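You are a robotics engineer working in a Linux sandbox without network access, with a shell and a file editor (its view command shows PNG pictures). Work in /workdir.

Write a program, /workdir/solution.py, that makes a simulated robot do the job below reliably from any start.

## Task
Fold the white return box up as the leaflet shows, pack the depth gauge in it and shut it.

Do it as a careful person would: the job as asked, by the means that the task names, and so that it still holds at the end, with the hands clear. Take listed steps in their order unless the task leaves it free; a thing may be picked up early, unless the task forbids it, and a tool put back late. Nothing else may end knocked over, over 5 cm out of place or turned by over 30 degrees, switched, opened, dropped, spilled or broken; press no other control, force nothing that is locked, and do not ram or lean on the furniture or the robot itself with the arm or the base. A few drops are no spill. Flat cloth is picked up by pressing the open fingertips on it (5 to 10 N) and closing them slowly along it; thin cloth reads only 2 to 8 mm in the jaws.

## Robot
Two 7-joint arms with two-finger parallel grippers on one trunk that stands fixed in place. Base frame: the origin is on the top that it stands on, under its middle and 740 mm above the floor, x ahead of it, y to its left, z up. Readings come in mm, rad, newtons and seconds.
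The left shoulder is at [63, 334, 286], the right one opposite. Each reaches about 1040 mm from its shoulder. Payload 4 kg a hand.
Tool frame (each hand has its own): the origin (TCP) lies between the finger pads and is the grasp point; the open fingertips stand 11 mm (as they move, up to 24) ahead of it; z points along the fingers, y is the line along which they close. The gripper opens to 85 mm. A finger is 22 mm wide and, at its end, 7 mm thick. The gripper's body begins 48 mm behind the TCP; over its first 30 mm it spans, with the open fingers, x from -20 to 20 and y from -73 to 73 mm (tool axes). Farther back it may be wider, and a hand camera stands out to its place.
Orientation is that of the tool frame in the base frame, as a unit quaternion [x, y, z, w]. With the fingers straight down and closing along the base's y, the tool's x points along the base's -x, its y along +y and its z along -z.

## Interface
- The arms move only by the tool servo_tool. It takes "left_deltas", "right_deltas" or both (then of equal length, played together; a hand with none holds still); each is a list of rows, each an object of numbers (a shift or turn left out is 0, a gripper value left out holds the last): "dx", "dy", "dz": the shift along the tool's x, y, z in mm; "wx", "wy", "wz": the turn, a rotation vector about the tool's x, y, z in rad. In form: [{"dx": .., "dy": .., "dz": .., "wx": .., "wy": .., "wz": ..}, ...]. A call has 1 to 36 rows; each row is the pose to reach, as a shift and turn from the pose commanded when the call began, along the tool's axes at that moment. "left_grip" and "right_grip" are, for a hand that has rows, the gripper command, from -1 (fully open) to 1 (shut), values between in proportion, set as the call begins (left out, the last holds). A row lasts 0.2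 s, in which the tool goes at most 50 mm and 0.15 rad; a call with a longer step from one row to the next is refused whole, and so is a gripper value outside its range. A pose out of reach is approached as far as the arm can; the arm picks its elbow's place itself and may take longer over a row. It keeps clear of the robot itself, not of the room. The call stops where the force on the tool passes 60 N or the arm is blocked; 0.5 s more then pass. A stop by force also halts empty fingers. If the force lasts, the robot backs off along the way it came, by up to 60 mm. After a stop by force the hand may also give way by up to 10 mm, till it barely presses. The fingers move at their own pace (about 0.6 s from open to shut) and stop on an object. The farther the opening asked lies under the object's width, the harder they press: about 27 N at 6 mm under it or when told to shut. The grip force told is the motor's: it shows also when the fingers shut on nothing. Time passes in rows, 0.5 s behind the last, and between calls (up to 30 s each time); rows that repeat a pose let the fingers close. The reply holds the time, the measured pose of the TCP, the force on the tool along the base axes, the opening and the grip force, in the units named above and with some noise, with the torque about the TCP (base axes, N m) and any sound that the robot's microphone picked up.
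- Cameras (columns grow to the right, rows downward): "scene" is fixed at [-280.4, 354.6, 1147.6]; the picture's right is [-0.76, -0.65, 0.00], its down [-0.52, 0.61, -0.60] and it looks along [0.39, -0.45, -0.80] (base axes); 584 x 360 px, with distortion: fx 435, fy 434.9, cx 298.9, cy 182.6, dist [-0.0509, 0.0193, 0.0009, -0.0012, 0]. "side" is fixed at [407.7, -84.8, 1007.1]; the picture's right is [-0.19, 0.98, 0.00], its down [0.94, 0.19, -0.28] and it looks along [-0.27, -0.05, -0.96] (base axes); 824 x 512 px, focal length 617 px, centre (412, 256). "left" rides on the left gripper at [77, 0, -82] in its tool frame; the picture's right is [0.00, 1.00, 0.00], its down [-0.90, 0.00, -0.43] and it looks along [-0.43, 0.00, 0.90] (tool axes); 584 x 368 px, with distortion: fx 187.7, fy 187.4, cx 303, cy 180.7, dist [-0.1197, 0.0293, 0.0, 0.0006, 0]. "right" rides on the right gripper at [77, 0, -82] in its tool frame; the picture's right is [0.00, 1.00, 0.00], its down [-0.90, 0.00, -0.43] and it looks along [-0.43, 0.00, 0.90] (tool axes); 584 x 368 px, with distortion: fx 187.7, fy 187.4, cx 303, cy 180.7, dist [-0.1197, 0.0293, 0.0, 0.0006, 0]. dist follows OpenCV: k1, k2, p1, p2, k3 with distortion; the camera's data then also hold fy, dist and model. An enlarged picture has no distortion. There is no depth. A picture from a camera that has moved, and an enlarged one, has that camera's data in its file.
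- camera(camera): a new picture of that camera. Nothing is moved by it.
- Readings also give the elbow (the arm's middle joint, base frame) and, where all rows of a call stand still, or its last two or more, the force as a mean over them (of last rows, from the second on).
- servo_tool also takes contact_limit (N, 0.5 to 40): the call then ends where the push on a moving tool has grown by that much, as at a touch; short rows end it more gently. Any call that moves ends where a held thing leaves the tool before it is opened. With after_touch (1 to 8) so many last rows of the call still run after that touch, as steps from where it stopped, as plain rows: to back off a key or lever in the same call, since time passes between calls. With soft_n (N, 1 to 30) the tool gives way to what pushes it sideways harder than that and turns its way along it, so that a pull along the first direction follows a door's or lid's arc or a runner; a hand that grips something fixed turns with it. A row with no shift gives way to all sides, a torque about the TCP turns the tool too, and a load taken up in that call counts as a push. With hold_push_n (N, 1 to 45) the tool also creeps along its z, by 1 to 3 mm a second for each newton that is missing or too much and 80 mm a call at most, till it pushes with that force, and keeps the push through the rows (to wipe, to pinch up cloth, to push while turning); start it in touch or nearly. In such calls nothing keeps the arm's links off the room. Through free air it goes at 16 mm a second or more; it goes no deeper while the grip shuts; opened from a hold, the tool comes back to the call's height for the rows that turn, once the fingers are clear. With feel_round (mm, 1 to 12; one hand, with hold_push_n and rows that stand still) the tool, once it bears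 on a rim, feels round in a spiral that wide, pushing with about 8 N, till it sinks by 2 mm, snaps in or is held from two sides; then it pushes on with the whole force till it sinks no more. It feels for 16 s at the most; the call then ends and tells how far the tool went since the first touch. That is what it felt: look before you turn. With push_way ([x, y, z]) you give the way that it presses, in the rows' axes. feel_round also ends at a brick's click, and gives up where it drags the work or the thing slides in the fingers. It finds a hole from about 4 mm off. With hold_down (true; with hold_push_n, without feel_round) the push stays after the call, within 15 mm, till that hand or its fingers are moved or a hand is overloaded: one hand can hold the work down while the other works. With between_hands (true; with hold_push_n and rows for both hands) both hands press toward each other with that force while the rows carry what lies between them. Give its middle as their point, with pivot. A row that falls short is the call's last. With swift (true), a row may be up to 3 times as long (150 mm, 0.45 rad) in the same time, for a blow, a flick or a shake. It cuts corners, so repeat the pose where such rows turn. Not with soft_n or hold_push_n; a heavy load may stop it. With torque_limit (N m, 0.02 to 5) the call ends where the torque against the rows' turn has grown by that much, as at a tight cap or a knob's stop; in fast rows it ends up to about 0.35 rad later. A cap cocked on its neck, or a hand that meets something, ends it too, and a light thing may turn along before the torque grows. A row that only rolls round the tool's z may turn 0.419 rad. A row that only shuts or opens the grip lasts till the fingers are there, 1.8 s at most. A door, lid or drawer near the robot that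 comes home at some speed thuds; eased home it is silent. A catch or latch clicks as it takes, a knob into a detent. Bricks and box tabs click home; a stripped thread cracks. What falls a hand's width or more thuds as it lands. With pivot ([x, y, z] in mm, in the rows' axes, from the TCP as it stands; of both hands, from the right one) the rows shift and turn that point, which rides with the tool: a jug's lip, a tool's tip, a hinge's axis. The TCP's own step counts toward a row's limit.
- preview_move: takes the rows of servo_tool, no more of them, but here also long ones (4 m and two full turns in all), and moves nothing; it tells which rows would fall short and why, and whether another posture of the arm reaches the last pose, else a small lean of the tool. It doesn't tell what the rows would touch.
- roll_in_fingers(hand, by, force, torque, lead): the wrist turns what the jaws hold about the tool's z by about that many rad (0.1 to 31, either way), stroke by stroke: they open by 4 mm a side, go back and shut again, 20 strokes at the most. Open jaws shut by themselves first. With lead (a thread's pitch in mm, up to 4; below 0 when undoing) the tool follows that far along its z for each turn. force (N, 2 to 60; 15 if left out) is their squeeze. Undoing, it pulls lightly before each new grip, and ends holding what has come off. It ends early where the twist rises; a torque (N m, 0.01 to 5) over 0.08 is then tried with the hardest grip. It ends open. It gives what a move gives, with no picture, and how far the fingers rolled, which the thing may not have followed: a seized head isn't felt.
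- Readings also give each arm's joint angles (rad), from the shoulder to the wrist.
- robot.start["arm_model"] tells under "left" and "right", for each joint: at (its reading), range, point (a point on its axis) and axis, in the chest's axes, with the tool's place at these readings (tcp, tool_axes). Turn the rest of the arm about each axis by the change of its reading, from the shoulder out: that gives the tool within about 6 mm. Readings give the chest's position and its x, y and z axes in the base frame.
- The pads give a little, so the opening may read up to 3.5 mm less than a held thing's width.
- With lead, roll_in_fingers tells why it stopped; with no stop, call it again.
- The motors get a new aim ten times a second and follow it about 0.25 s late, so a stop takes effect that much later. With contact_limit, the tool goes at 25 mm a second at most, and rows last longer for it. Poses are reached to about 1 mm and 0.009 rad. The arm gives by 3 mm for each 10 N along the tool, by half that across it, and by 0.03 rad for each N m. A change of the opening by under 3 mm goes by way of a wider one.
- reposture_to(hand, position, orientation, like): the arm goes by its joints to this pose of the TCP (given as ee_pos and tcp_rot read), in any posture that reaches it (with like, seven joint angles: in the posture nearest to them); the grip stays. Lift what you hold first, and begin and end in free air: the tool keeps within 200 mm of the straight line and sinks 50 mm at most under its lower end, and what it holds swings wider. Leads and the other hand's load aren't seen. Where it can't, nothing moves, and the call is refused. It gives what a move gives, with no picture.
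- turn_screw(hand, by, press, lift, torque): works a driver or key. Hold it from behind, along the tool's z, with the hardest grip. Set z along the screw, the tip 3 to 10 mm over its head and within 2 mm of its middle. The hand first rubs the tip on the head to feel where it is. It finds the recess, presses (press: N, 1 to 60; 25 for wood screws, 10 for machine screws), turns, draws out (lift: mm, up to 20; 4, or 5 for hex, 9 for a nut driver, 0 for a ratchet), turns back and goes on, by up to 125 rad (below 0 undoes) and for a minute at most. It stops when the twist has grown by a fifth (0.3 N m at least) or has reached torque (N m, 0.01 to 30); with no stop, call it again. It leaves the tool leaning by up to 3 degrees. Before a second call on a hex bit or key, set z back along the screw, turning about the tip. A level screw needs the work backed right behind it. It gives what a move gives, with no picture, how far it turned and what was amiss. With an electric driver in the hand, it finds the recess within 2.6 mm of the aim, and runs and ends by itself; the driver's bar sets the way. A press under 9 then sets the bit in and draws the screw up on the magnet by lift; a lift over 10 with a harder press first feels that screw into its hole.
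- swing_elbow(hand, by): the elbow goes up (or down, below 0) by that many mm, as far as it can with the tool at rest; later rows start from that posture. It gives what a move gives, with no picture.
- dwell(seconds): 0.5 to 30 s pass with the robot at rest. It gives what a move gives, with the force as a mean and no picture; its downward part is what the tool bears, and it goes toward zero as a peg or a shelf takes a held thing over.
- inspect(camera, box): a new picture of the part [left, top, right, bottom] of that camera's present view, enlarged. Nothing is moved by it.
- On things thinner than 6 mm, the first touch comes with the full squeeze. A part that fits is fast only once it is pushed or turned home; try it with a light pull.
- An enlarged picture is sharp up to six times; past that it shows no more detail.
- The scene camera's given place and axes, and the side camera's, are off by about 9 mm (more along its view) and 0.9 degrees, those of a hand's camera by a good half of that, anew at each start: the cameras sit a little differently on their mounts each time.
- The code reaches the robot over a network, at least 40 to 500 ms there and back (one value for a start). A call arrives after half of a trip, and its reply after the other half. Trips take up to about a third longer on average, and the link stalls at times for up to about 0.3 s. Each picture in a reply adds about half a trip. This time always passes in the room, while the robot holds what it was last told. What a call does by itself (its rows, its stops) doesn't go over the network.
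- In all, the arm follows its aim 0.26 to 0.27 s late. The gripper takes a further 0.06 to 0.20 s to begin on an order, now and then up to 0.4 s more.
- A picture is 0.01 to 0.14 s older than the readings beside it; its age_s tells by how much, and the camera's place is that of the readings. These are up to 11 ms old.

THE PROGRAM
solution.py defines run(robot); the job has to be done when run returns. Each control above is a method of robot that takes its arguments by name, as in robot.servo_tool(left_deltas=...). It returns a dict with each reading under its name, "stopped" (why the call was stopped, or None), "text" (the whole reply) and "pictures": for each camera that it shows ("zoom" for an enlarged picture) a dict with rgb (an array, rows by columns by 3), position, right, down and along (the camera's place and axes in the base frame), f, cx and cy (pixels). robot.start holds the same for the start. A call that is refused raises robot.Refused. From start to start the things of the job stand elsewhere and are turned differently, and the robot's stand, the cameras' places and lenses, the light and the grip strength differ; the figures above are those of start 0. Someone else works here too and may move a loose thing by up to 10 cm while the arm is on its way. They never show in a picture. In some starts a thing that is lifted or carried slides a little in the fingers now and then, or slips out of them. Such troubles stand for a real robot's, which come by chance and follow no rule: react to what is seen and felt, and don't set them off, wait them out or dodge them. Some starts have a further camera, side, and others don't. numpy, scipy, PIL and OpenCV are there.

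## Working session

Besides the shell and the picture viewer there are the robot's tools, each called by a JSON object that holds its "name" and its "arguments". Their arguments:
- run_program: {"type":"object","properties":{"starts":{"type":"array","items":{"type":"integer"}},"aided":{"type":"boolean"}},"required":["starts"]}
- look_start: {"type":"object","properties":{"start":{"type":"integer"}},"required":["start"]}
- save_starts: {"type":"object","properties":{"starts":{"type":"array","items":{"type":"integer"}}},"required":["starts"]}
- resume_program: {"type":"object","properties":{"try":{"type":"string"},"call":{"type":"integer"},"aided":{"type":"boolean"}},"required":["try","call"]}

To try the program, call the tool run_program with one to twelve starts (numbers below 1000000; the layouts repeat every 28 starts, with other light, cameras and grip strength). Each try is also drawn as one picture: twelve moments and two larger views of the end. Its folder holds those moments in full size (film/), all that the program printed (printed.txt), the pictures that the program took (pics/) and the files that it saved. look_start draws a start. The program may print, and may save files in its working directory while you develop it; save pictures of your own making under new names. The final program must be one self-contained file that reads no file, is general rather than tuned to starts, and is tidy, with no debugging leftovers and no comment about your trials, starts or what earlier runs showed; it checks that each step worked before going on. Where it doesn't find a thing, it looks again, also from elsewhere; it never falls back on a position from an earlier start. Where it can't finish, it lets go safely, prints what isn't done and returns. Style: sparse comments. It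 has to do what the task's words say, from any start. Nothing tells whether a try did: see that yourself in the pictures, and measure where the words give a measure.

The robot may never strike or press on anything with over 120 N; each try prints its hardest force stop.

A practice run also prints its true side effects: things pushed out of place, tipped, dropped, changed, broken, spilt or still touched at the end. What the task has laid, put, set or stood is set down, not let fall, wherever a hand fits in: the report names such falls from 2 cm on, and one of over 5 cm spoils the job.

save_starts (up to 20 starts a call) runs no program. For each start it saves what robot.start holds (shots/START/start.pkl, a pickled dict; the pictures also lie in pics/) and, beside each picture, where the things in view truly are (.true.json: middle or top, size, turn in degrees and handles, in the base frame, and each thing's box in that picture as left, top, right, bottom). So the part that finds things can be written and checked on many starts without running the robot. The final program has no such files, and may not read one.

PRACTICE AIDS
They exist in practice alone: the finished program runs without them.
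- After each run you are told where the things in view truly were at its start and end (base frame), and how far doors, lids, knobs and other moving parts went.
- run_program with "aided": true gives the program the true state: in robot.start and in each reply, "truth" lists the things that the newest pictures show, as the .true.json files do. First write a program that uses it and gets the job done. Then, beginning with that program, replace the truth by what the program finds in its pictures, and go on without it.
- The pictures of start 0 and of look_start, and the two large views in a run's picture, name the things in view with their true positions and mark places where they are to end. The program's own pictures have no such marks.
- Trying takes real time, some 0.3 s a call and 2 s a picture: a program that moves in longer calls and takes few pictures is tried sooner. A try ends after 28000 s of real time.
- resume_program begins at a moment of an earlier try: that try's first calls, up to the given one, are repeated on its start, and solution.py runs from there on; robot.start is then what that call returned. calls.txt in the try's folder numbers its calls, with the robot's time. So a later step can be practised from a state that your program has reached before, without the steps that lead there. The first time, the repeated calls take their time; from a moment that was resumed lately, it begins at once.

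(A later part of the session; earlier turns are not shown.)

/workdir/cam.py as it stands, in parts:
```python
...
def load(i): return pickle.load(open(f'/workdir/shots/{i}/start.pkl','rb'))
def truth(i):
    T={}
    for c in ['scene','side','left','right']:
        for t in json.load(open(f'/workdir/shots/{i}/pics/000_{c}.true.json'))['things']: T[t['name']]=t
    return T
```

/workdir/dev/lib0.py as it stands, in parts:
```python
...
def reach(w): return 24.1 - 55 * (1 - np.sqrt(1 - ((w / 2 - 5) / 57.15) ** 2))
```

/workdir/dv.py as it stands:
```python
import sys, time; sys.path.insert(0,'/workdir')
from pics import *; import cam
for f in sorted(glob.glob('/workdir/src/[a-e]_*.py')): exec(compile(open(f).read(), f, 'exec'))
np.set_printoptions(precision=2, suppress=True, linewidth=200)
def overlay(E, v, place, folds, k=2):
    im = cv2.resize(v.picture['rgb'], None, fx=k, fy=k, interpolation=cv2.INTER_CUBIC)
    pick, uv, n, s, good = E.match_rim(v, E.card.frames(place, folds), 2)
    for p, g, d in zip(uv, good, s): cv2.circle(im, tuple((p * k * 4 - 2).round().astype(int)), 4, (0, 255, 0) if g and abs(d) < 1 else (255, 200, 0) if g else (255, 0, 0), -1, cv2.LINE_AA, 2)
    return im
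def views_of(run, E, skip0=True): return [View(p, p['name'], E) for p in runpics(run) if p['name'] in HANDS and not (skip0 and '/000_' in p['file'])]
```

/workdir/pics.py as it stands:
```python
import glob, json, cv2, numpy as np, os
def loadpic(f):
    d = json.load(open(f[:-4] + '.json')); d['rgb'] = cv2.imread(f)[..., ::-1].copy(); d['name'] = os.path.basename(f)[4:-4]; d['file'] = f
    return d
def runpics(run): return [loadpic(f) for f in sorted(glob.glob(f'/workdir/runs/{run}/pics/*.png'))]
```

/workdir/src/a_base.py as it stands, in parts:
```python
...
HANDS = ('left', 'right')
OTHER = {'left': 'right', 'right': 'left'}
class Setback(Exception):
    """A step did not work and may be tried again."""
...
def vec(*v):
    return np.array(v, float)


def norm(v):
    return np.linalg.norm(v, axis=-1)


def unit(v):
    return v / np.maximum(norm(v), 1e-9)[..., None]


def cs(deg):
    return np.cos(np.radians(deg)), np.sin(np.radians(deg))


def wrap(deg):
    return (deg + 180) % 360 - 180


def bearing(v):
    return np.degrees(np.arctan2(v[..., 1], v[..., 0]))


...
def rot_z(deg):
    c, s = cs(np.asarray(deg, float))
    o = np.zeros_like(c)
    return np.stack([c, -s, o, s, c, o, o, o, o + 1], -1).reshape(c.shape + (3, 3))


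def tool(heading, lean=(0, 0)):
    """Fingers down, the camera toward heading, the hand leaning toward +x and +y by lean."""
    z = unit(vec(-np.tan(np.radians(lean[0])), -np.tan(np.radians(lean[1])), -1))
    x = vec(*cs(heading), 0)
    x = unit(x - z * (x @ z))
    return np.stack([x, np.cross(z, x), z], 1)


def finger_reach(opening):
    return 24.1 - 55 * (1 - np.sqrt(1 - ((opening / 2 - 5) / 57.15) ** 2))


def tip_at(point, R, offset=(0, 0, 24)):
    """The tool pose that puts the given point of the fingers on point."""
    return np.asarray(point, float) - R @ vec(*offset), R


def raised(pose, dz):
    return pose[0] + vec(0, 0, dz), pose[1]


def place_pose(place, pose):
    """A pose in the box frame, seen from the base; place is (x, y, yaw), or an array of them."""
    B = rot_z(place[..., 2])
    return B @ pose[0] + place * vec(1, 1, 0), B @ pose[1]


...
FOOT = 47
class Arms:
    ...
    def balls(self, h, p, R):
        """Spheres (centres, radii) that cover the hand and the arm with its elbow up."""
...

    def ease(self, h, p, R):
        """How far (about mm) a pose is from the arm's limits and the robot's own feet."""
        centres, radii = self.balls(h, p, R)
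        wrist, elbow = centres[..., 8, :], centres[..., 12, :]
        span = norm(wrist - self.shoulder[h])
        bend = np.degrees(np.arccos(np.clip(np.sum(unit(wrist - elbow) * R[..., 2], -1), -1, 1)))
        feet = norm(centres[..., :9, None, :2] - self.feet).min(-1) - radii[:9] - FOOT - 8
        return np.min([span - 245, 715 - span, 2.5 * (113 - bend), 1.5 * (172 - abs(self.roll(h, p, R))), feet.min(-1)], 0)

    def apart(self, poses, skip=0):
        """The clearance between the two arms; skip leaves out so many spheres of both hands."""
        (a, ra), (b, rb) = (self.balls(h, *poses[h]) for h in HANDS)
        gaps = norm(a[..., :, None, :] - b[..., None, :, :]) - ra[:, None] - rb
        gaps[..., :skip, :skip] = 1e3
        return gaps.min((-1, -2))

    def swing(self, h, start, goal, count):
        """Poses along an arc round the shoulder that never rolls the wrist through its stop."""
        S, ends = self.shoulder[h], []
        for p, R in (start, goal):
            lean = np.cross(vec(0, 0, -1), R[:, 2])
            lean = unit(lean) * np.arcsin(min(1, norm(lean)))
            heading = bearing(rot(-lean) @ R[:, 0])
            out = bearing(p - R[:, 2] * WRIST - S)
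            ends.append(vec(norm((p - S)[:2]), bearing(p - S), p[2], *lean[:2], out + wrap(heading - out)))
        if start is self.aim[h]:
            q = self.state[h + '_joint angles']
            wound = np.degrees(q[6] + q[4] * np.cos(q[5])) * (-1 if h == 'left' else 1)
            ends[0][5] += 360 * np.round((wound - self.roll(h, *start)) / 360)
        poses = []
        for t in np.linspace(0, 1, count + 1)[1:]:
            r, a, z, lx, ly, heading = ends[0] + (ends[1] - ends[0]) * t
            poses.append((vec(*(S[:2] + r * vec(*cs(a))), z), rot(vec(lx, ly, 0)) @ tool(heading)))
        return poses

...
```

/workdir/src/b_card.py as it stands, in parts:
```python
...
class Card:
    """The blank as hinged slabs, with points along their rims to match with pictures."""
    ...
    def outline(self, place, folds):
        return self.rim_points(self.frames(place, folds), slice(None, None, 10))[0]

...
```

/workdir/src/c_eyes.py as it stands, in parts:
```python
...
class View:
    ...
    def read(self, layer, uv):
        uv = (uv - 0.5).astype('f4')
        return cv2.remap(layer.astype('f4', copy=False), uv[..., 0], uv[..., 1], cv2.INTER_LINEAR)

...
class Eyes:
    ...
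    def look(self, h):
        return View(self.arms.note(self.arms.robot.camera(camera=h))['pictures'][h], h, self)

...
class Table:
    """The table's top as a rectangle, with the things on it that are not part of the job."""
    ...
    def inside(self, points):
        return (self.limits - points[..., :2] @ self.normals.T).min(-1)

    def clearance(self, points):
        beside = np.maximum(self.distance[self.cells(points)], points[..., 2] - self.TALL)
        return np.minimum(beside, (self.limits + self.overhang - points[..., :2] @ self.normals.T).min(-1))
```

```bash
cd /workdir; cut -c1-150 runs/042_start27/printed.txt | head -40; sed -n '255,262p' runs/042_start27/calls.txt | cut -c1-150; cut -c1-150 runs/044_start27/printed.txt | head -24; cut -c1-150 runs/030_start27/printed.txt | tail -22
```

```text
hold    t=453.5 | l err[ 3.1 -0.5  6.7] 0.4d F[ 2.5  0.2 13.9] o0.0  
    bw=48 fw=89 iw=93 lbe=85 llw=62 ls=89 lid=20 lid flap=70 rbe=85 rlw=65 rs=89 wt=86 [274.0, 95.0, 2.0] -180.0 0
    bw=72 lbe=88 lid=26 rbe=88 [273.0, 95.0, 2.0] 180.0 0
lid     t=463.2 | r err[1.3 0.3 0.6] 0.2d F[ 0.2 -0.5 -0. ] o85.2  
    bw=82 lid=30 [273.0, 96.0, 2.0] 180.0 0
shoe    t=465.9 | l err[ 3.7 -0.4  6.7] 0.6d F[ 2.4 -0.5 13.1] o0.0  
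    llw=72 [272.0, 97.0, 2.0] 179.0 0
ready   t=468.2 | r err[ 0.9 -0.3  0.5] 0.5d F[ 0.3 -1.4  0.3] o85.2  
    bw=86 llw=75 [272.0, 98.0, 2.0] 178.0 0
tuck    t=471.1 | r err[0.8 0.2 0.6] 0.2d F[-2.8 -0.1  1.4] o85.2  
    llw=77 lid=33 rlw=98 [272.0, 98.0, 3.0] 178.0 1
lid46   t=473.6 | r err[1.1 0.1 1.4] 0.3d F[-3.6 -0.3  1.9] o85.2  
    bw=90 lbe=90 llw=84 lid=40 rbe=90 rlw=101 [272.0, 98.0, 2.0] 178.0 0
lid58   t=475.9 | r err[1.5 0.2 1.3] 0.5d F[-1.8 -0.1  1.6] o85.2  
    llw=89 lid=51 [272.0, 98.0, 2.0] 178.0 0
out     t=477.7 | r err[1.8 0.1 1. ] 0.5d F[-0.2 -1.8  0.8] o85.2  
    rlw=86 [272.0, 98.0, 2.0] 178.0 0
flat    t=480.2 | r err[ 2.  -0.3  1.9] 0.2d F[ 0.  -0.5  2.5] o85.7  
    lid=58 [272.0, 99.0, 2.0] 178.0 0
leave   t=483.5 | l err[0.5 1.3 1.2] 0.2d F[ 0.4  0.6 -0.4] o0.0  
    lfe=90 llw=86 [269.0, 101.0, 2.0] 177.0 0
lid72   t=485.0 | r err[ 1.8 -1.5  0.4] 0.3d F[0.3 0.4 2.3] o85.2  
    lid=66 [269.0, 101.0, 2.0] 177.0 0
68 [-0.44, -0.28, 0.86]    lid=62 [269.0, 101.0, 2.0] 177.0 0
62 [0.08, -0.38, 0.64]    lid=57 [269.0, 101.0, 2.0] 177.0 0
73 [0.28, -0.45, 1.3]    lid=67 [269.0, 101.0, 2.0] 177.0 0
255 497.3 s dwell
256 497.3 s inspect
257 499.6 s servo_tool
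258 504.1 s dwell
259 504.2 s inspect
    bw=91 fw=89 iw=93 lbe=90 lfe=90 llw=86 ls=89 lid=70 lid flap=70 rlw=86 rs=89 wt=86 [269.0, 101.0, 2.0] 177.0 0
tuck    t=513.2 | l err[ 0.4 -1.1  0. ] 0.3d F[0.1 2.5 0.1] o0.0  
    lid flap=108 [269.0, 101.0, 2.0] 177.0 0
lid77   t=515.1 | r err[ 2.5 -0.4  2.8] 0.6d F[ 1.9 -4.9  6.8] o85.9  
    lid=74 lid flap=112 [268.0, 101.0, 2.0] 177.0 0
away    t=517.6 | l err[-0.8 -1.6  0.2] 0.2d F[ 0.1 -0.1 -0. ] o0.0  
    lid=78 lid flap=97 [268.0, 101.0, 2.0] 177.0 0
lid83   t=519.3 | r err[0.1 0.7 0.1] 0.2d F[-0.4  0.1  2.7] o84.8  
[-0.2, -0.06, 2.15][-0.29, -0.23, 1.63]    lid=85 lid flap=94 [268.0, 101.0, 2.0] 177.0 0
lid90   t=526.3 | r err[1.3 1.1 1.5] 0.2d F[ 0.2 -0.9  4.6] o85.5  
[0.22, -0.47, 4.3][0.22, -0.51, 4.06]    lid=90 lid flap=90 [268.0, 101.0, 2.0] 177.0 0
lid95   t=533.1 | r err[1.4 1.6 5.3] 0.2d F[ 2.1 -1.9 11.8] o86.0  
[2.21, -1.68, 11.92][1.99, -1.35, 11.65]    lid=93 lid flap=88 [268.0, 101.0, 1.0] 177.0 0
lid92   t=539.7 | r err[0.6 1.2 1.4] 0.3d F[ 0.7 -0.7  5.5] o85.5  
     [268.0, 101.0, 2.0] 177.0 0
[0.88, -0.46, 5.6][0.7, -0.51, 5.43]     [268.0, 101.0, 2.0] 177.0 0
lid88   t=548.4 | r err[ 0.   0.7 -0.8] 0.4d F[-0.2  0.2  0.3] o85.2  
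     [268.0, 101.0, 2.0] 177.0 0
[-0.02, 0.03, 0.15][0.02, -0.05, -0.01]     [268.0, 101.0, 2.0] 177.0 0
lid84   t=557.1 | r err[-0.1 -0.1 -0.4] 0.4d F[-0.3  0.2 -0.2] o85.2  
     [268.0, 101.0, 2.0] 177.0 0
[-0.06, 0.05, -0.1][-0.05, 0.02, 0.0]     [268.0, 101.0, 2.0] 177.0 0
lid78   t=566.1 | r err[-0.   0.3  0.3] 0.4d F[-0.   0.3 -0. ] o85.2  
     [268.0, 101.0, 2.0] 177.0 0
    llw=62 [346.0, -3.0, 2.0] 90.0 0
press   t=265.6 | r err[ 0.3  1.4 10.3] 0.5d F[ 0.5 -3.2 32.4] o0.0  
   edge 31.5 r 21.7 z 0.0 [15.3 -5.2  7.4] [15.5 -0.8 -0.1] [15.2 -2.4  3.9]
    rlw=64 [344.0, -1.0, 2.0] 91.0 0
carry   t=302.7 | l err[0.1 0.3 1.4] 0.2d F[-0.  -0.2  0.5] o9.8  
    rfe=90 [273.0, 90.0, 2.0] 180.0 0
press   t=314.7 | l err[ 0.6 -1.1 10.4] 0.6d F[-3.5  3.8 30.4] o0.0  
   edge 30.7 r 20.6 z 0.0 [-0.7 16.2  6.4] [-0.2 16.2  2.4] [-1.6  9.2  2.3]
    lid flap=70 [274.0, 90.0, 2.0] 180.0 0
press   t=341.2 | l err[ 0.6 -0.4 10.1] 0.4d F[-0.9 -2.8 25.2] o0.0  
grip    t=347.3 | r err[-1.3  1.1  0.9] 0.3d F[-1.2  0.6  2.1] o3.2  
w60     t=350.7 | r err[-0.1  0.4 -0. ] 0.3d F[-1.8  0.9 -5.9] o3.2  
    bw=56 lbe=86 llw=89 lid=4 rbe=86 [275.0, 91.0, 2.0] -180.0 0
    bw=25 lbe=82 llw=62 lid=-1 rbe=82 [275.0, 91.0, 1.0] -180.0 0
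hold    t=364.8 | l err[0.3 0.5 4.8] 0.8d F[ 1.3  1.2 13.4] o0.0  
    bw=80 lbe=88 lid=9 rbe=89 [275.0, 92.0, 3.0] -180.0 1
lid20   t=377.5 | r err[ 0.  -1.1  0.3] 0.2d F[-0.7 -0.9  0.8] o0.0  
    bw=91 lbe=90 lid=18 [275.0, 92.0, 2.0] -180.0 1
lid40   t=379.8 | r err[-0.8 -0.   0.1] 0.2d F[ 0.5 -1.3  1.1] o0.0  
    lid=38 [275.0, 92.0, 2.0] -180.0 1
lid58   t=381.9 | r err[ 0.1 -3.3  9.9] 0.4d F[ -2.3 -15.4  25.3] o0.0  
    lbe=106 llw=54 lid=48 rbe=106 rlw=60 [275.0, 92.0, 3.0] -180.0 2
```

```bash
cd /workdir; python3 - <<'EOF'
s=open('/workdir/src/a_base.py').read()
old=s[s.index("        if start is self.aim[h]:"):s.index("        poses = []\n        for t in np.linspace(0, 1, count + 1)")]
s=s.replace(old,"")
s=s.replace('''def raised(pose, dz):
    return pose[0] + vec(0, 0, dz), pose[1]
''','''def finger(point, heading, lean=(0, 0)):
    return tip_at(point, tool(heading, lean))


def raised(pose, dz):
    return pose[0] + vec(0, 0, dz), pose[1]


def above(pose, z):
    return raised(pose, max(0, z - pose[0][2]))


def stacked(poses):
    return np.array([p for p, _ in poses]), np.array([R for _, R in poses])


def place_points(place, points):
    return points @ np.swapaxes(rot_z(place[..., 2]), -1, -2) + (place * vec(1, 1, 0))[..., None, :]
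''')
open('/workdir/src/a_base.py','w').write(s)
EOF
cat > src/d_plan.py <<'EOF'


# ---------------------------------------------------------------- planning

HOVER = 215


class Stance:
    """One way to do a step: poses in the box frame that the working and the holding hand must reach."""

    def __init__(self, work, hold, way=None):
        self.work, self.hold, self.way = work, hold, way


class Planner:
    """Chooses where the box lies for each step, how it gets there, and how the hands travel."""
    AMPLE = 30

    def __init__(self, arms, card, table):
        self.arms, self.card, self.table, self.maps = arms, card, table, {}
        self.grid = np.stack(np.meshgrid(np.arange(80., 661, 20), np.arange(-560., 561, 20), np.arange(0., 360, 10),
                                         indexing='ij'), -1)

    def room(self, h, pose):
        centres, radii = self.arms.balls(h, *pose)
        return np.minimum(self.arms.ease(h, *pose), (self.table.clearance(centres) - radii)[..., :12].min(-1))

    def box_room(self, places, folds):
        borne = place_points(places, vec((70, -50, 0), (-70, -50, 0), (50, 90, 0), (-50, 90, 0)))
        room = np.minimum(self.table.inside(borne).min(-1), self.AMPLE)
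        live = room > -60
        points = place_points(places[live], self.card.outline(vec(0, 0, 0), folds))
        feet = norm(points[..., None, :2] - self.arms.feet).min(-1) - FOOT - 3
        feet = np.where(points[..., 2] > 2 * CARD, feet, np.maximum(feet + 15, 15 + feet / 10))
        room[live] = np.minimum(room[live], np.minimum(feet, self.table.clearance(points) - 5).min(-1))
        return room

    def step_room(self, places, step):
        """The best margin that the step has at each place, and the index of the choice that gives it."""
        base = np.minimum(self.box_room(places, step.before), self.box_room(places, step.after))
        base = np.minimum(base, self.table.inside(place_points(places, step.borne)).min(-1))
        rooms = []
        for h, stance in step.choices:
            room, g = base.copy(), OTHER[h]
            poses = [(h, p) for p in stance.work] + [(g, p) for p in stance.hold]
            poses += [(k, above(p[0], HOVER)) for k, p in ((h, stance.work), (g, stance.hold)) if p]
            for k, pose in poses:
                live = room > -25
                room[live] = np.minimum(room[live], self.room(k, place_pose(places[live], pose)))
            for work, hold in zip(stance.work, stance.hold + stance.hold[-1:] * len(stance.work)):
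                live = room > -25
                pair = {h: place_pose(places[live], work), g: place_pose(places[live], hold)}
                room[live] = np.minimum(room[live], self.arms.apart(pair, skip=8))
            rooms.append(room - 0.01 * len(rooms))
        return np.max(rooms, 0), np.argmax(rooms, 0)

    def step_map(self, step):
        if step not in self.maps:
            self.maps[step] = self.step_room(self.grid, step)[0]
        return self.maps[step]

    def course(self, place, folds, steps):
        """Places that lead to one that suits the first step, and as many of the next as may be."""
        toll = 1 + np.clip(15 - self.box_room(self.grid, folds), 0, None) / 2
        offset = self.grid - place
        at = start = np.unravel_index((norm(offset[..., :2]) + 2 * abs(wrap(offset[..., 2]))).argmin(), toll.shape)
        far = np.full(toll.shape, np.inf)
        far[start] = 0
        for _ in range(90):
            far = np.minimum(far, ndimage.minimum_filter(far, 3, mode=('nearest', 'nearest', 'wrap')) + toll)
        room, worth = self.step_map(steps[0]), -0.5 * far
        worth += 3 * np.minimum(room, 18) + 0.3 * room
        for step in steps[1:]:
            room = np.minimum(room, self.step_map(step))
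            if room.max() < 8:
                break
            worth += 8 * np.clip((room - 8) / 12, 0, 1)
        at, course = np.unravel_index(worth.argmax(), far.shape), []
        while not course or at != start:
            course.insert(0, self.grid[at])
            near = [(i, j, k % far.shape[2]) for i, j, k in np.array(at) + list(itertools.product((0, -1, 1), repeat=3))
                    if 0 <= i < far.shape[0] and 0 <= j < far.shape[1]]
            at = min(near, key=lambda n: far[n])
        return np.array(course)

    def hop(self, place, folds, course, handles):
        """The longest straight slide along the course that one hand can make: hand, handle, places."""
        options = []
        for k, goal in enumerate(course):
            change = vec(*(goal - place)[:2], wrap(goal[2] - place[2]))
            line = place + np.linspace(0, 1, 16)[:, None] * change
            if k and (norm(change[:2]) > 230 or abs(change[2]) > 130):
                break
            loss = min(self.box_room(np.r_[[place], course[:k + 1]], folds).min(), 10) - self.box_room(line, folds).min()
            for h, handle in itertools.product(HANDS, handles):
                ends = place_pose(line[[0, -1]], above(handle, HOVER))
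                room = min(self.room(h, place_pose(line, handle)).min(), self.room(h, ends).min() + 10)
                options.append((k + min(room, 5) + min(room, 40) / 50 - 2 * max(0, loss - 4), h, handle, line))
        return max(options, key=lambda o: o[0])[1:]

    def aside(self, h, others):
        """A pose for the hand, clear of the other hand's poses."""
        S, options = self.arms.shoulder[h], []
        for r, a, z in itertools.product((320, 420), range(-105, 106, 15), (HOVER + 30, 360)):
            pose = vec(*(S[:2] + r * vec(*cs(a))), z), tool(a)
            room = min(2 * self.room(h, pose), self.arms.apart({h: (pose[0][None], pose[1][None]), OTHER[h]: others}).min(), 70)
            options.append((room - 0.03 * norm(pose[0] - self.arms.aim[h][0]), pose))
        return max(options, key=lambda o: o[0])[1]

    def routes(self, goals, then):
        """Moves that bring the hands to their goals; then holds poses that one of them takes afterwards."""
        def route(h, start, goal, height):
            start = above(start, height)
            return [start, *self.arms.swing(h, start, above(goal, height), 14), goal]

        plans = [[goals]] + [[{h: goals[h]}, {g: goals[g]}] for h, g in itertools.permutations(goals, 2)]
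        for h, g in ((h, OTHER[h]) for h in goals):
            swept = stacked(route(h, self.arms.aim[h], goals[h], HOVER) + then.get(h, []))
            plans.append([{g: self.aside(g, swept)}, {h: goals[h]}] + [{g: goals[g]} for _ in {g} & set(goals)])
        options = []
        for plan, height in itertools.product(plans, (HOVER, 280, 345)):
            now, legs, room = dict(self.arms.aim), [], 25
            for leg in plan:
                legs.append({h: route(h, now[h], goal, height) for h, goal in leg.items()})
                poses = {h: stacked(legs[-1].get(h, [now[h]])) for h in HANDS}
                room = min(room, self.arms.apart(poses).min(), *(self.room(h, poses[h]).min() + 10 for h in leg))
                now.update(leg)
            for h, later in then.items():
                room = min(room, self.arms.apart({h: stacked(later), OTHER[h]: stacked([now[OTHER[h]]])}).min())
            options.append((room - len(plan) - height / 100, legs))
        return max(options, key=lambda o: o[0])[1]
EOF
cat > src/e_steps.py <<'EOF'


# ---------------------------------------------------------------- the steps

class Step:
    """leaves: {hinges: (usual, least)} angles that each group of hinges adds up to afterwards."""
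    force = 32
    opening = 0

    def __init__(self, name, leaves, stances, borne=()):
        self.name, self.leaves = name, leaves
        self.choices = list(itertools.product(HANDS, stances))
        self.borne = vec(*[(x, y, 0) for x, y in ((0, 0), *borne)])

    def follow(self, folds):
        self.before = folds
        self.after = {**folds, **{n: usual / len(group) for group, (usual, _) in self.leaves.items() for n in group}}
        return self.after

    def done(self, job):
        return all(job.angle(group) >= least for group, (_, least) in self.leaves.items())


def holds(point, heading, lean, sway=15):
    """Poses that press on the point, leaning away toward heading."""
    c, s = cs(heading)
    return [[finger(point, heading, (lean * c - k * s, lean * s + k * c))] for k in (0, sway, -sway)]


class Fold(Step):
    """A closed finger prises a panel up by its free edge and bends it past upright, as card springs back."""

    def __init__(self, name, hinges, rest, hinge, heading, length, bend, holders, borne=(), gap=6):
        self.hinges, self.hinge, self.heading = hinges, vec(*hinge), heading
        self.length, self.bend, self.start = length, bend, length + gap
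        work = [self.pose(self.start, 0), self.bent(bend)]
        super().__init__(name, {hinges: rest}, [Stance(work, hold) for hold in holders], borne)

    def pose(self, out, z):
        return finger((*(self.hinge + vec(*cs(self.heading)) * (out + 11)), z), self.heading)

    def bent(self, angle):
        (c, s), L, lap = cs(angle), self.length, 0.19 * self.length
        if angle <= 90:
            return self.pose(L * c - 5 * min(1, 2 - angle / 45), 0.5 + L * s - lap)
        return self.pose((L - lap) * c + 1.5 * s - 1.5, 0.5 + (L - lap) * s - 1.5 * c)

    def prise(self, job, h):
        """Push against the edge and rise, so that friction takes the edge along."""
        L = self.length
        push = lambda: job.push(h)[:2] @ cs(self.heading)
        for preload in (16, 19, 22):
            out = L - 5
            job.go(h, [self.pose(self.start, -.3), self.pose(out, -.3)], step=3, hold=2)
            for _ in range(3):
                if push() < preload - 2:
                    out -= (preload - push()) * 0.5
                    job.go(h, [self.pose(out, -.3)], step=3, hold=2)
            job.go(h, [self.pose(out - L * (1 - cs(t)[0]), L * cs(t)[1]) for t in range(0, 29, 4)], hold=3)
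            lifted = push() > 4
            job.go(h, [self.pose(self.start, L * cs(28)[1] - 3), self.pose(self.start, .5)], step=8)
            if lifted:
                return
        raise Setback('the edge did not come up')

    def act(self, job, h, way):
        job.lower(h, self.pose(self.start, 6))
        if job.angle(self.hinges) < 15:
            self.prise(job, h)
        arc = [self.bent(t) for t in np.linspace(11, self.bend, self.bend // 7)]
        job.go(h, [self.pose(self.start, .5), self.pose(self.length + 1, .5)] + arc, step=5, hold=6)
        job.go(h, arc[:5:-2] + [self.pose(self.start, self.length / 2)], step=10)


class Ears(Step):
    """A finger sweeps both ears of one side round, well past square."""

    def __init__(self, sx):
        self.sx, self.ears = sx, {sy: (f'{SIDES[sx]} {end} ear',) for sy, end in ((-1, 'front'), (1, 'back'))}
        work = [self.pose(sy, turn) for turn in (-50, 40, 110) for sy in self.ears]
        super().__init__(f'{SIDES[sx]} ears', {ear: (83, 68) for ear in self.ears.values()},
                         [Stance(work, hold) for hold in holds((-45 * sx, 0, CARD), 90 + 90 * sx, 20)])

    def pose(self, sy, turn, z=7, off=14.3):
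        c, s = cs(turn)
        return finger((self.sx * (82 - 32 * s + off * c), sy * (EAR_Y + 32 * c + off * s), z), 90 - 90 * self.sx)

    def act(self, job, h, way):
        for sy, ear in self.ears.items():
            if job.angle(ear) < self.leaves[ear][1]:
                job.lower(h, self.pose(sy, -50, off=17))
                job.go(h, [self.pose(sy, t) for t in np.linspace(-40, 152, 14)], hold=8)
                job.go(h, [self.pose(sy, t) for t in np.linspace(137, 55, 6)] + [self.pose(sy, 55, 60)])


class RollIn(Step):
    """The outer finger stands the front wall up; the inner one rolls the top over and pinches the tabs home."""
    opening = 85

    def __init__(self, holders):
        super().__init__('inner wall', {('front',): (89, 80), ('top', 'inner'): (179, 150)}, [
            Stance([self.pose(way, -100, 25, 85, 30), self.pose(way, -63, 36, 60, 35), self.pose(way, -63, 6, 10, 0)], hold, way)
            for way in (0, 180) for hold in holders])

    def pose(self, heading, y, z, opening, lean):
        c, s = cs(lean)
        return tip_at((0, y + c * opening / 2, z + s * opening / 2), tool(heading, (0, -lean)), (0, 0, finger_reach(opening)))

    def act(self, job, h, way):
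        pose = lambda *where: self.pose(way, *where)
        job.lower(h, pose(-100, 25, 85, 30))
        job.go(h, [pose(-85, 28, 85, 30), pose(-63, 36, 85, 30), pose(-63, 36, 85, 35)], step=6, hold=2)
        for opening in (68, 51, 34):
            job.go(h, [pose(-63, 36, opening, 35)], opening, hold=1)
        job.go(h, [pose(-63, 36, 34, 15), pose(-63, 32, 34, 0), pose(-63, 6, 34, 0)], step=3, turn=.06, hold=2)
        for opening in (26, 18, 10, 0):
            job.go(h, [pose(-63, 6, max(opening, 10), 0)], opening, hold=3 if opening else 8)
        job.go(h, [pose(-68, 6, 20, 0)], 36, hold=3)


def lid_point(x, along, inside, back, lid):
    """A point that rides on the lid: so far along it from its hinge, and so far to its inner side."""
    (c, s), (cb, sb) = cs(back + lid), cs(back)
    return vec(x, HALF_Y + BACK * cb + along * c - inside * s, CARD / 2 + BACK * sb + along * s + inside * c)


def behind_lid(x, angle, opening=0, gap=0):
    """The fingers behind the lid's far edge, where that stands at the angle above the back wall's hinge."""
    (c, s), far = cs(angle), FLAP_Y - HALF_Y + CARD / 2
    return tip_at((x, HALF_Y + far * c + gap, far * s - 23.5), tool(90), (-11, 0, finger_reach(opening)))


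def lid_rise(job):
    edge = lid_point(0, FLAP_Y - LID_Y, 0, job.angle(['back']), job.angle(['lid']))
    return bearing(edge[1:] - (HALF_Y, 0))


class LiftLid(Step):
    """The lid is lifted by a wing, which bends the back wall's hinge."""
    force = 25
    opening = 40

    def __init__(self):
        super().__init__('lid off the table', {('back',): (26, 15)}, [
            Stance([self.pose(sx, 0), self.pose(sx, 60)], hold, sx) for sx in SIDES for hold in holds((0, -15, CARD), -90, 20)],
            [(0, 130)])

    def pose(self, sx, angle):
        c, s = cs(angle)
        return finger((sx * 78, HALF_Y + 88.5 * c - 10.5 * s, 1.5 + 88.5 * s + 10.5 * c), 90, (0, 35 - angle))

    def act(self, job, h, sx):
        job.lower(h, self.pose(sx, 0))
        job.go(h, [self.pose(sx, 0)], 0, hold=3)
        job.go(h, [self.pose(sx, t) for t in range(5, 61, 5)], hold=8)
        job.go(h, [self.pose(sx, t) for t in range(55, 29, -5)], hold=1)
        job.go(h, [self.pose(sx, 30)], 40, hold=2)


class RaiseBack(Step):
    """A finger pushes the lid from behind till the back wall stands and the lid tips forward."""
    force = 13

    def __init__(self):
        work = [behind_lid(0, 25, gap=15), behind_lid(0, 60), self.pose(35)]
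        super().__init__('back wall', {('back',): (47, 36), ('lid',): (15, -10)},
                         [Stance(work, hold) for hold in holds((0, -66, 41), -90, 33, 20)])

    def pose(self, lid):
        return tip_at(lid_point(0, 84, -1.5, 90, lid), tool(90), (-11, 0, 24))

    def act(self, job, h, way):
        rise = lid_rise(job)
        job.lower(h, behind_lid(0, rise, gap=15))
        job.go(h, [behind_lid(0, t) for t in np.linspace(rise, 90, 16)], step=10)
        job.go(h, [self.pose(t) for t in (10, 20, 30, 35)], step=6, hold=6)
        job.go(h, [self.pose(10), behind_lid(0, 80), behind_lid(0, 65), behind_lid(0, 50, gap=10)], step=12)


class Pack(Step):
    """The gauge is carried low to the box, over the wall, and set down on its floor."""

    def __init__(self):
        super().__init__('depth gauge', {}, [Stance([(vec(0, -5, 25.5), tool(way))], [], way) for way in (0, 180)])

    def done(self, job):
        return job.packed

    def act(self, job, h, way):
        job.carry_gauge([[job.at((vec(*p), tool(heading))) for p in ((*via, 68), (0, -5, 68), (0, -5, 25.5))]
                         for heading in (0, 180) for via in ((0, -125), (155, -20), (-155, -20))])


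class Shut(Step):
    """One wing slides in along the holding finger; the pushing hand tucks the other; then the flap is tucked."""
    force = 13
    opening = 85

    def __init__(self):
        stances = []
        for sx, tuck in itertools.product(SIDES, holds((0, -58, 50), -90, 33, 20)):
            work = [behind_lid(40 * sx, 55, 85, 10), self.block(sx, 86, 34, 27, 102), self.block(sx, 88, 58, 27, 76),
                    self.block(sx, 91, 80, -3, 88), self.block(sx, 91, 95, -3, 88)]
            hold = [self.horn(sx, 38), self.horn(sx, 19), self.horn(sx, 19), tuck[0], self.tuck(tuck[0], 37, 3)]
            stances.append(Stance(work, hold, (sx, tuck[0])))
        super().__init__('lid shut', {('back',): (90, 82), ('lid',): (91, 86)}, stances)

    def horn(self, sx, lean):
        return tip_at((-82 * sx, 22, 40.5), tool(90 + 90 * sx, (-sx * lean, 0)), (-1, 0, 24))

    def tuck(self, pose, out, up):
        return pose[0] + vec(0, -out, up), pose[1]

    def block(self, sx, back, lid, depth, x):
        """Open fingers, one on the lid's back and one that deep beside its edge at x."""
        low = lid_point(sx * x, 80, depth - 1.5, back, lid)
        high = lid_point(sx * (x - np.sqrt(85 ** 2 - depth ** 2)), 80, -1.5, back, lid)
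        y = unit(low - high) * sx
        z = unit(y * y[2] - vec(0, 0, 1))
        return tip_at((low + high) / 2, np.stack([np.cross(y, z), y, z], 1), (-11, 0, finger_reach(85)))

    def act(self, job, h, way):
        (sx, tuck), g = way, OTHER[h]
        block = lambda *where: self.block(sx, *where)
        rise = lid_rise(job)
        job.lower(h, behind_lid(40 * sx, rise - 3, 85, 10))
        job.go(h, [behind_lid(40 * sx, t, 85) for t in np.linspace(rise, 90, 8)], step=10)
        job.go(h, [block(83, 30, 0, 100)], step=6, hold=2)
        sunk = job.sunk(g, self.horn(sx, 38))
        horn = lambda lean: (self.horn(sx, lean)[0] + sunk, self.horn(sx, lean)[1])
        job.go(g, [horn(lean) for lean in (33, 28, 23, 19)], turn=.05, hold=2)
        job.go(h, [block(86, 34, 0, 102), block(86, 34, 27, 102)], step=5, hold=1)
        job.go(h, [block(86, 34, 27, 76)], step=3, hold=2)
        for lids in ((40, 46), (52, 58)):
            job.go(h, [block(88, t, 27, 76) for t in lids], step=4, hold=2)
            if job.push(h)[2] > 12:
                raise Setback('a wing stands on the wall')
        job.go(h, [block(88, 58, 27, 88), block(88, 58, -3, 88), block(88, 64, -3, 88)], step=4, hold=1)
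        out = raised(self.horn(sx, 19), 5)
        job.go(g, [out, (out[0] + vec(-40 * sx, 0, 15), out[1])], step=5, hold=1)
        job.go(h, [block(88, 70, -3, 88)], step=4, hold=1)

        job.travel({g: job.at(self.tuck(tuck, 60, 70))}, alone=True)
        job.folds.update({'back': 90, 'lid': 64, 'left wing': 86, 'right wing': 86})
        job.look(near=True)
        back, lid, held = job.angle(['back']), job.angle(['lid']), job.local(h)
        lid_at = lambda t: (held[0] + lid_point(0, 76, 0, back, t) - lid_point(0, 76, 0, back, lid), held[1])
        job.go(h, [lid_at(69)], step=3, hold=1)
        job.lower(g, self.tuck(tuck, 37, 0))
        job.go(g, [tuck], step=4, hold=2)
        job.go(h, [lid_at(73), lid_at(77)], step=3, hold=2)
        if job.push(h)[2] > 14:
            raise Setback('the flap stands on the wall')
        job.go(g, [self.tuck(tuck, 37, 3)], step=5)
        job.go(h, [lid_at(83), lid_at(90), lid_at(95)], step=3, hold=10)
        job.go(h, [raised(lid_at(90), 10)], step=3)


def leaflet():
    """The steps in their order; the top, wings and flap are creased while they still lie flat."""
    front_holds = holds((0, 42, CARD), 90, 15)
    steps = [Fold(f'{side} side', (f'{side} side',), (88, 76), (sx * HALF_X, 0), 90 - 90 * sx, WALL, 157,
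                  holds((-45 * sx, 0, CARD), 90 + 90 * sx, 20)) for sx, side in SIDES.items()]
    steps += [Ears(1), Ears(-1),
              Fold('crease of the top', ('top', 'inner'), (82, 62), (0, -TOP_Y), -90, INNER_END - TOP_Y, 148, front_holds,
                   [(-40, -100), (40, -100)]),
              Fold('front wall', ('front',), (50, 38), (0, -HALF_Y), -90, WALL + 1.5, 90, front_holds, gap=22),
              RollIn(front_holds)]
    steps += [Fold(f'crease of the {side} wing', (f'{side} wing',), (63, 54), (sx * WING_X, 150), 90 - 90 * sx, WING, 120,
                   holds((-42 * sx, 150, CARD), 90 + 90 * sx, 15), [(-60, 190), (60, 190), (-60, 110), (60, 110)])
              for sx, side in SIDES.items()]
    steps += [Fold('crease of the flap', ('flap',), (70, 58), (0, FLAP_Y), 90, 31, 130, holds((0, 128, CARD), -90, 20),
                   [(-40, 205), (40, 205)]),
              LiftLid(), RaiseBack(), Pack(), Shut()]
    folds = {}
    for step in steps:
        folds = step.follow(folds)
    return steps
EOF
sed -i 's/src\/\[a-e\]_/src\/[a-f]_/' dv.py
cat > t5.py <<'EOF'
exec(open('/workdir/dv.py').read())
import pickle; TB=pickle.load(open('v/tables.pkl','rb'))
for s in map(int,sys.argv[1:]):
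    A_=Arms(type('R',(),dict(start=cam.load(s)))); tb=Table.__new__(Table); tb.__dict__=TB[s]
    b=cam.truth(s)['white return box']; pl=vec(*b['centre'][:2],b['yaw'])
    P=Planner(A_,Card(),tb); St=leaflet(); t=time.time()
    print(s,pl,'maps',[(int(P.step_map(x).max()),int((P.step_map(x)>12).sum())) for x in St],'%.1fs'%(time.time()-t))
    t=time.time(); out=[]
    for i,x in enumerate(St):
        r,k=P.step_room(pl[None],x)
        if r[0]<5:
            c=P.course(pl,x.before,St[i:]); out.append(f'{i}:{len(c)}>{c[-1].astype(int).tolist()}'); pl=c[-1]; r,k=P.step_room(pl[None],x)
        out.append(f'{x.choices[k[0]][0][0]}{k[0]}/{r[0]:.0f}')
    print('   ',*out,'%.1fs'%(time.time()-t))
EOF
python3 t5.py 0 15 7
```

```text
0 [ 188. -146.   67.] maps [(30, 3347), (30, 3308), (30, 1490), (30, 1523), (30, 2838), (30, 3604), (30, 3119), (30, 2352), (30, 2452), (30, 2547), (30, 1768), (30, 2664), (30, 9180), (29, 503)] 177.6s
    0:9>[320, -60, 0] l0/20 l0/20 l0/20 l0/20 r3/20 r3/20 r6/20 l0/20 l0/20 l0/20 l3/20 l1/20 l0/20 13:4>[260, 0, 40] r7/30 9.5s
15 [  89. -168.  177.] maps [(25, 189), (26, 145), (24, 17), (24, 25), (29, 116), (30, 222), (26, 101), (26, 43), (26, 42), (25, 63), (28, 42), (30, 223), (30, 1264), (5, 0)] 80.6s
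    0:15>[180, 140, 180] l0/20 r3/20 2:19>[180, 60, 350] l2/24 3:19>[180, -60, 190] r4/24 4:3>[160, -40, 160] r5/24 r5/22 r8/18 7:2>[180, 0, 180] r3/20 l0/20 9:9>[100, 180, 210] l1/23 10:9>[120, 160, 300] l5/28 r5/10 r2/30 13:6>[200, 120, 350] l4/5 18.8s
7 [ 190. -243.  -68.] maps [(30, 1053), (30, 846), (29, 369), (29, 682), (30, 1393), (30, 1475), (30, 1287), (30, 950), (30, 1230), (30, 1507), (29, 964), (30, 1719), (30, 14134), (29, 95)] 229.8s
    0:15>[360, -300, 140] r3/30 l0/28 l2/15 r3/30 4:5>[460, -340, 90] r5/30 r5/30 r8/18 r5/27 l0/22 9:3>[400, -280, 70] l0/30 l5/19 l2/18 r2/30 l3/14 15.2s
```

```bash
cd /workdir; python3 - <<'EOF'
s=open('/workdir/src/d_plan.py').read()
old=s[s.index("    def step_room"):s.index("    def hop")]
new='''    def step_room(self, places, step, least=-40):
        """The best margin that the step has at each place, and the index of the choice that gives it."""
        base = np.minimum(self.box_room(places, step.before), self.box_room(places, step.after))
        base = np.minimum(base, self.table.inside(place_points(places, step.borne)).min(-1))
        best, choice = np.full(len(places), float(least)), np.zeros(len(places), int)
        for index, (h, stance) in enumerate(step.choices):
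            room, g = base - 0.3 * index, OTHER[h]
            tests = [{g: p} for p in stance.hold] + [{h: p} for p in stance.work]
            tests += [{k: above(p[0], HOVER)} for k, p in ((h, stance.work), (g, stance.hold)) if p]
            tests += [{h: a, g: b} for a, b in zip(stance.work, stance.hold + stance.hold[-1:] * len(stance.work))]
            for test in tests:
                live = room > best
                poses = {k: place_pose(places[live], p) for k, p in test.items()}
                margin = self.arms.apart(poses, skip=8) if len(poses) == 2 else self.room(*poses.popitem())
                room[live] = np.minimum(room[live], margin)
            choice[room > best] = index
            best = np.maximum(best, room)
        return best, choice

    def distances(self, place, folds):
        """What it costs to slide the box from the place to each place of the grid."""
        key = tuple(round(folds.get(n, 0) / 30) for n in self.card.names)
        if key not in self.tolls:
            self.tolls[key] = 1 + np.clip(15 - self.box_room(self.grid, folds), 0, None) / 2
        toll, offset = self.tolls[key], self.grid - place
        far = np.full(toll.shape, np.inf)
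        far.flat[(norm(offset[..., :2]) + 2 * abs(wrap(offset[..., 2]))).argmin()] = 0
        for _ in range(70):
            far = np.minimum(far, ndimage.minimum_filter(far, 3, mode=('nearest', 'nearest', 'wrap')) + toll)
        return far, toll

    def goal(self, place, steps):
        """The grid's index of a place that suits the first step, and as many of the next as may be."""
        far, toll = self.distances(place, steps[0].before)
        cells = np.random.default_rng(0).permutation(np.flatnonzero(toll < 8))
        for count in (4000, 30000):
            cells_tried = cells[:count]
            places = self.grid.reshape(-1, 3)[cells_tried]
            room = self.step_room(places, steps[0], -15)[0]
            if np.sum(room > 18) >= 10:
                break
        worth = 3 * np.minimum(room, 18) + 0.3 * room - 0.5 * far.flat[cells_tried]
        for step in steps[1:]:
            live = room > 8
            room[live] = np.minimum(room[live], self.step_room(places[live], step, 8)[0])
            worth += 8 * np.clip((room - 8) / 12, 0, 1)
        return np.unravel_index(cells_tried[worth.argmax()], far.shape)

    def course(self, place, folds, goal):
        far, course = self.distances(place, folds)[0], [goal]
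        while True:
            near = [(i, j, k % far.shape[2]) for i, j, k in np.array(course[0]) + list(itertools.product((0, -1, 1), repeat=3))
                    if 0 <= i < far.shape[0] and 0 <= j < far.shape[1]]
            at = min(near, key=lambda n: far[n])
            if not 0 < far[at] < far[course[0]]:
                return np.array([self.grid[n] for n in course])
            course.insert(0, at)

'''
s=s.replace(old,new).replace("self.table, self.maps = arms, card, table, {}","self.table, self.tolls = arms, card, table, {}")
s=s.replace("live = room > -60\n        points","live = room > -20\n        points")
open('/workdir/src/d_plan.py','w').write(s)
s=open('/workdir/src/a_base.py').read()
s=s.replace("return np.linalg.norm(v, axis=-1)","return np.sqrt(np.einsum('...i,...i->...', v, v))")
s=s.replace('''    def ease(self, h, p, R):
        """How far (about mm) a pose is from the arm's limits and the robot's own feet."""
        centres, radii = self.balls(h, p, R)
''','''    def ease(self, h, p, R, centres, radii):
        """How far (about mm) a pose is from the arm's limits and the robot's own feet."""
''')
open('/workdir/src/a_base.py','w').write(s)
s=open('/workdir/src/d_plan.py').read()
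s=s.replace("np.minimum(self.arms.ease(h, *pose), (self.table.clearance(centres) - radii)[..., :12].min(-1))","np.minimum(self.arms.ease(h, *pose, centres, radii), (self.table.clearance(centres[..., :12, :]) - radii[:12]).min(-1))")
open('/workdir/src/d_plan.py','w').write(s)
EOF
cat > t5.py <<'EOF'
exec(open('/workdir/dv.py').read())
import pickle; TB=pickle.load(open('v/tables.pkl','rb'))
for s in map(int,sys.argv[1:]):
    A_=Arms(type('R',(),dict(start=cam.load(s)))); tb=Table.__new__(Table); tb.__dict__=TB[s]
    b=cam.truth(s)['white return box']; pl=vec(*b['centre'][:2],b['yaw'])
    P=Planner(A_,Card(),tb); St=leaflet()
    t=time.time(); out=[]
    for i,x in enumerate(St):
        r,k=P.step_room(pl[None],x)
        if r[0]<5:
            c=P.course(pl,x.before,P.goal(pl,St[i:])); out.append(f'{i}:{len(c)}>{c[-1].astype(int).tolist()}'); pl=c[-1]; r,k=P.step_room(pl[None],x)
        out.append(f'{x.choices[k[0]][0][0]}{k[0]}/{r[0]:.0f}')
    print(s,*out,'%.1fs'%(time.time()-t))
EOF
export OMP_NUM_THREADS=1 OPENBLAS_NUM_THREADS=1; python3 t5.py 0 15 7 2 6 8 & python3 t5.py 14 16 19 20 22 24; wait
```

```text
14 0:11>[300, -360, 130] r3/28 l0/22 2:14>[400, -420, 270] r4/27 3:17>[400, -400, 80] r4/19 r5/13 r5/13 r8/13 7:4>[480, -380, 90] r3/21 l0/20 9:14>[260, -280, 230] r3/25 r6/28 r3/28 l0/30 13:15>[320, -300, 80] l5/14 37.0s
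16 0:11>[280, 360, 50] r3/23 l0/24 2:2>[300, 400, 40] l1/30 3:17>[260, 460, 230] l1/26 4:10>[300, 300, 130] l0/30 l0/30 l0/30 7:8>[200, 420, 210] l1/30 r4/23 9:12>[200, 240, 320] l0/26 l3/19 11:4>[280, 260, 320] l0/30 r3/29 13:19>[260, -100, 180] r6/11 54.5s
19 0:8>[320, -140, 0] l0/22 l2/21 r3/21 l2/21 r3/21 r3/21 r6/20 l0/22 l0/22 l0/22 l3/19 l0/22 l0/22 13:6>[280, -20, 40] r7/28 13.0s
20 0:15>[400, 100, 350] l0/30 l0/30 l0/30 r4/29 r3/29 r3/29 r6/28 r3/25 l1/30 l0/29 l3/29 l0/30 l0/30 l3/29 8.5s
22 0:17>[200, 80, 330] r3/29 l0/30 l0/24 3:15>[220, -100, 180] r4/18 l1/21 l1/21 l1/16 r5/13 8:13>[100, -160, 310] r3/27 r3/29 10:17>[140, 180, 290] l5/17 r3/16 r2/29 13:6>[220, 120, 350] l4/26 22.9s
24 0:10>[360, 40, 350] l0/30 l0/30 l0/30 l0/29 r3/29 r3/29 r6/28 r3/29 l0/30 l0/30 l1/30 l0/30 l0/30 l3/29 7.0s
0 0:11>[320, -60, 180] l0/20 l0/20 l0/20 l0/20 l0/20 l0/20 l0/20 r3/19 l0/20 r3/19 r6/18 r3/19 l0/20 13:1>[300, -60, 190] r8/26 10.6s
15 0:15>[180, 140, 180] l0/20 r3/19 2:19>[180, 60, 350] l2/24 3:19>[180, -60, 190] r4/24 4:3>[160, -40, 160] r5/24 r5/22 r8/18 7:2>[180, 0, 180] r3/19 l0/20 9:9>[100, 180, 210] l1/23 10:9>[120, 160, 300] l5/28 r5/10 r2/29 13:6>[200, 120, 350] l4/4 31.3s
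7 0:15>[340, -280, 140] r3/25 l0/26 l2/12 r3/25 4:5>[440, -360, 90] r5/22 r5/22 r8/22 r3/18 l0/19 9:14>[260, -220, 230] r3/29 r6/28 r4/29 l0/30 13:9>[400, -340, 140] r6/20 33.2s
2 0:12>[340, 60, 350] l0/30 l0/30 l0/30 r4/29 r3/29 r3/29 r6/28 r4/29 l0/30 l1/30 l1/29 l0/30 l0/30 l4/29 7.7s
6 0:25>[200, 120, 340] r4/29 l0/30 l0/21 3:25>[420, -380, 80] r4/23 r5/24 r5/24 r8/24 7:18>[260, -20, 350] r3/29 l0/30 l0/21 10:16>[280, -280, 230] r6/28 r3/29 l0/28 13:6>[280, -200, 170] r7/26 42.5s
8 r3/7 1:19>[260, 460, 50] l1/28 l1/28 3:36>[400, -240, 100] r4/19 r5/20 r5/28 r11/25 7:4>[480, -240, 140] r3/29 l0/22 r4/21 10:5>[380, -280, 180] r7/28 r4/22 r3/29 13:4>[320, -200, 170] r7/25 43.7s
```

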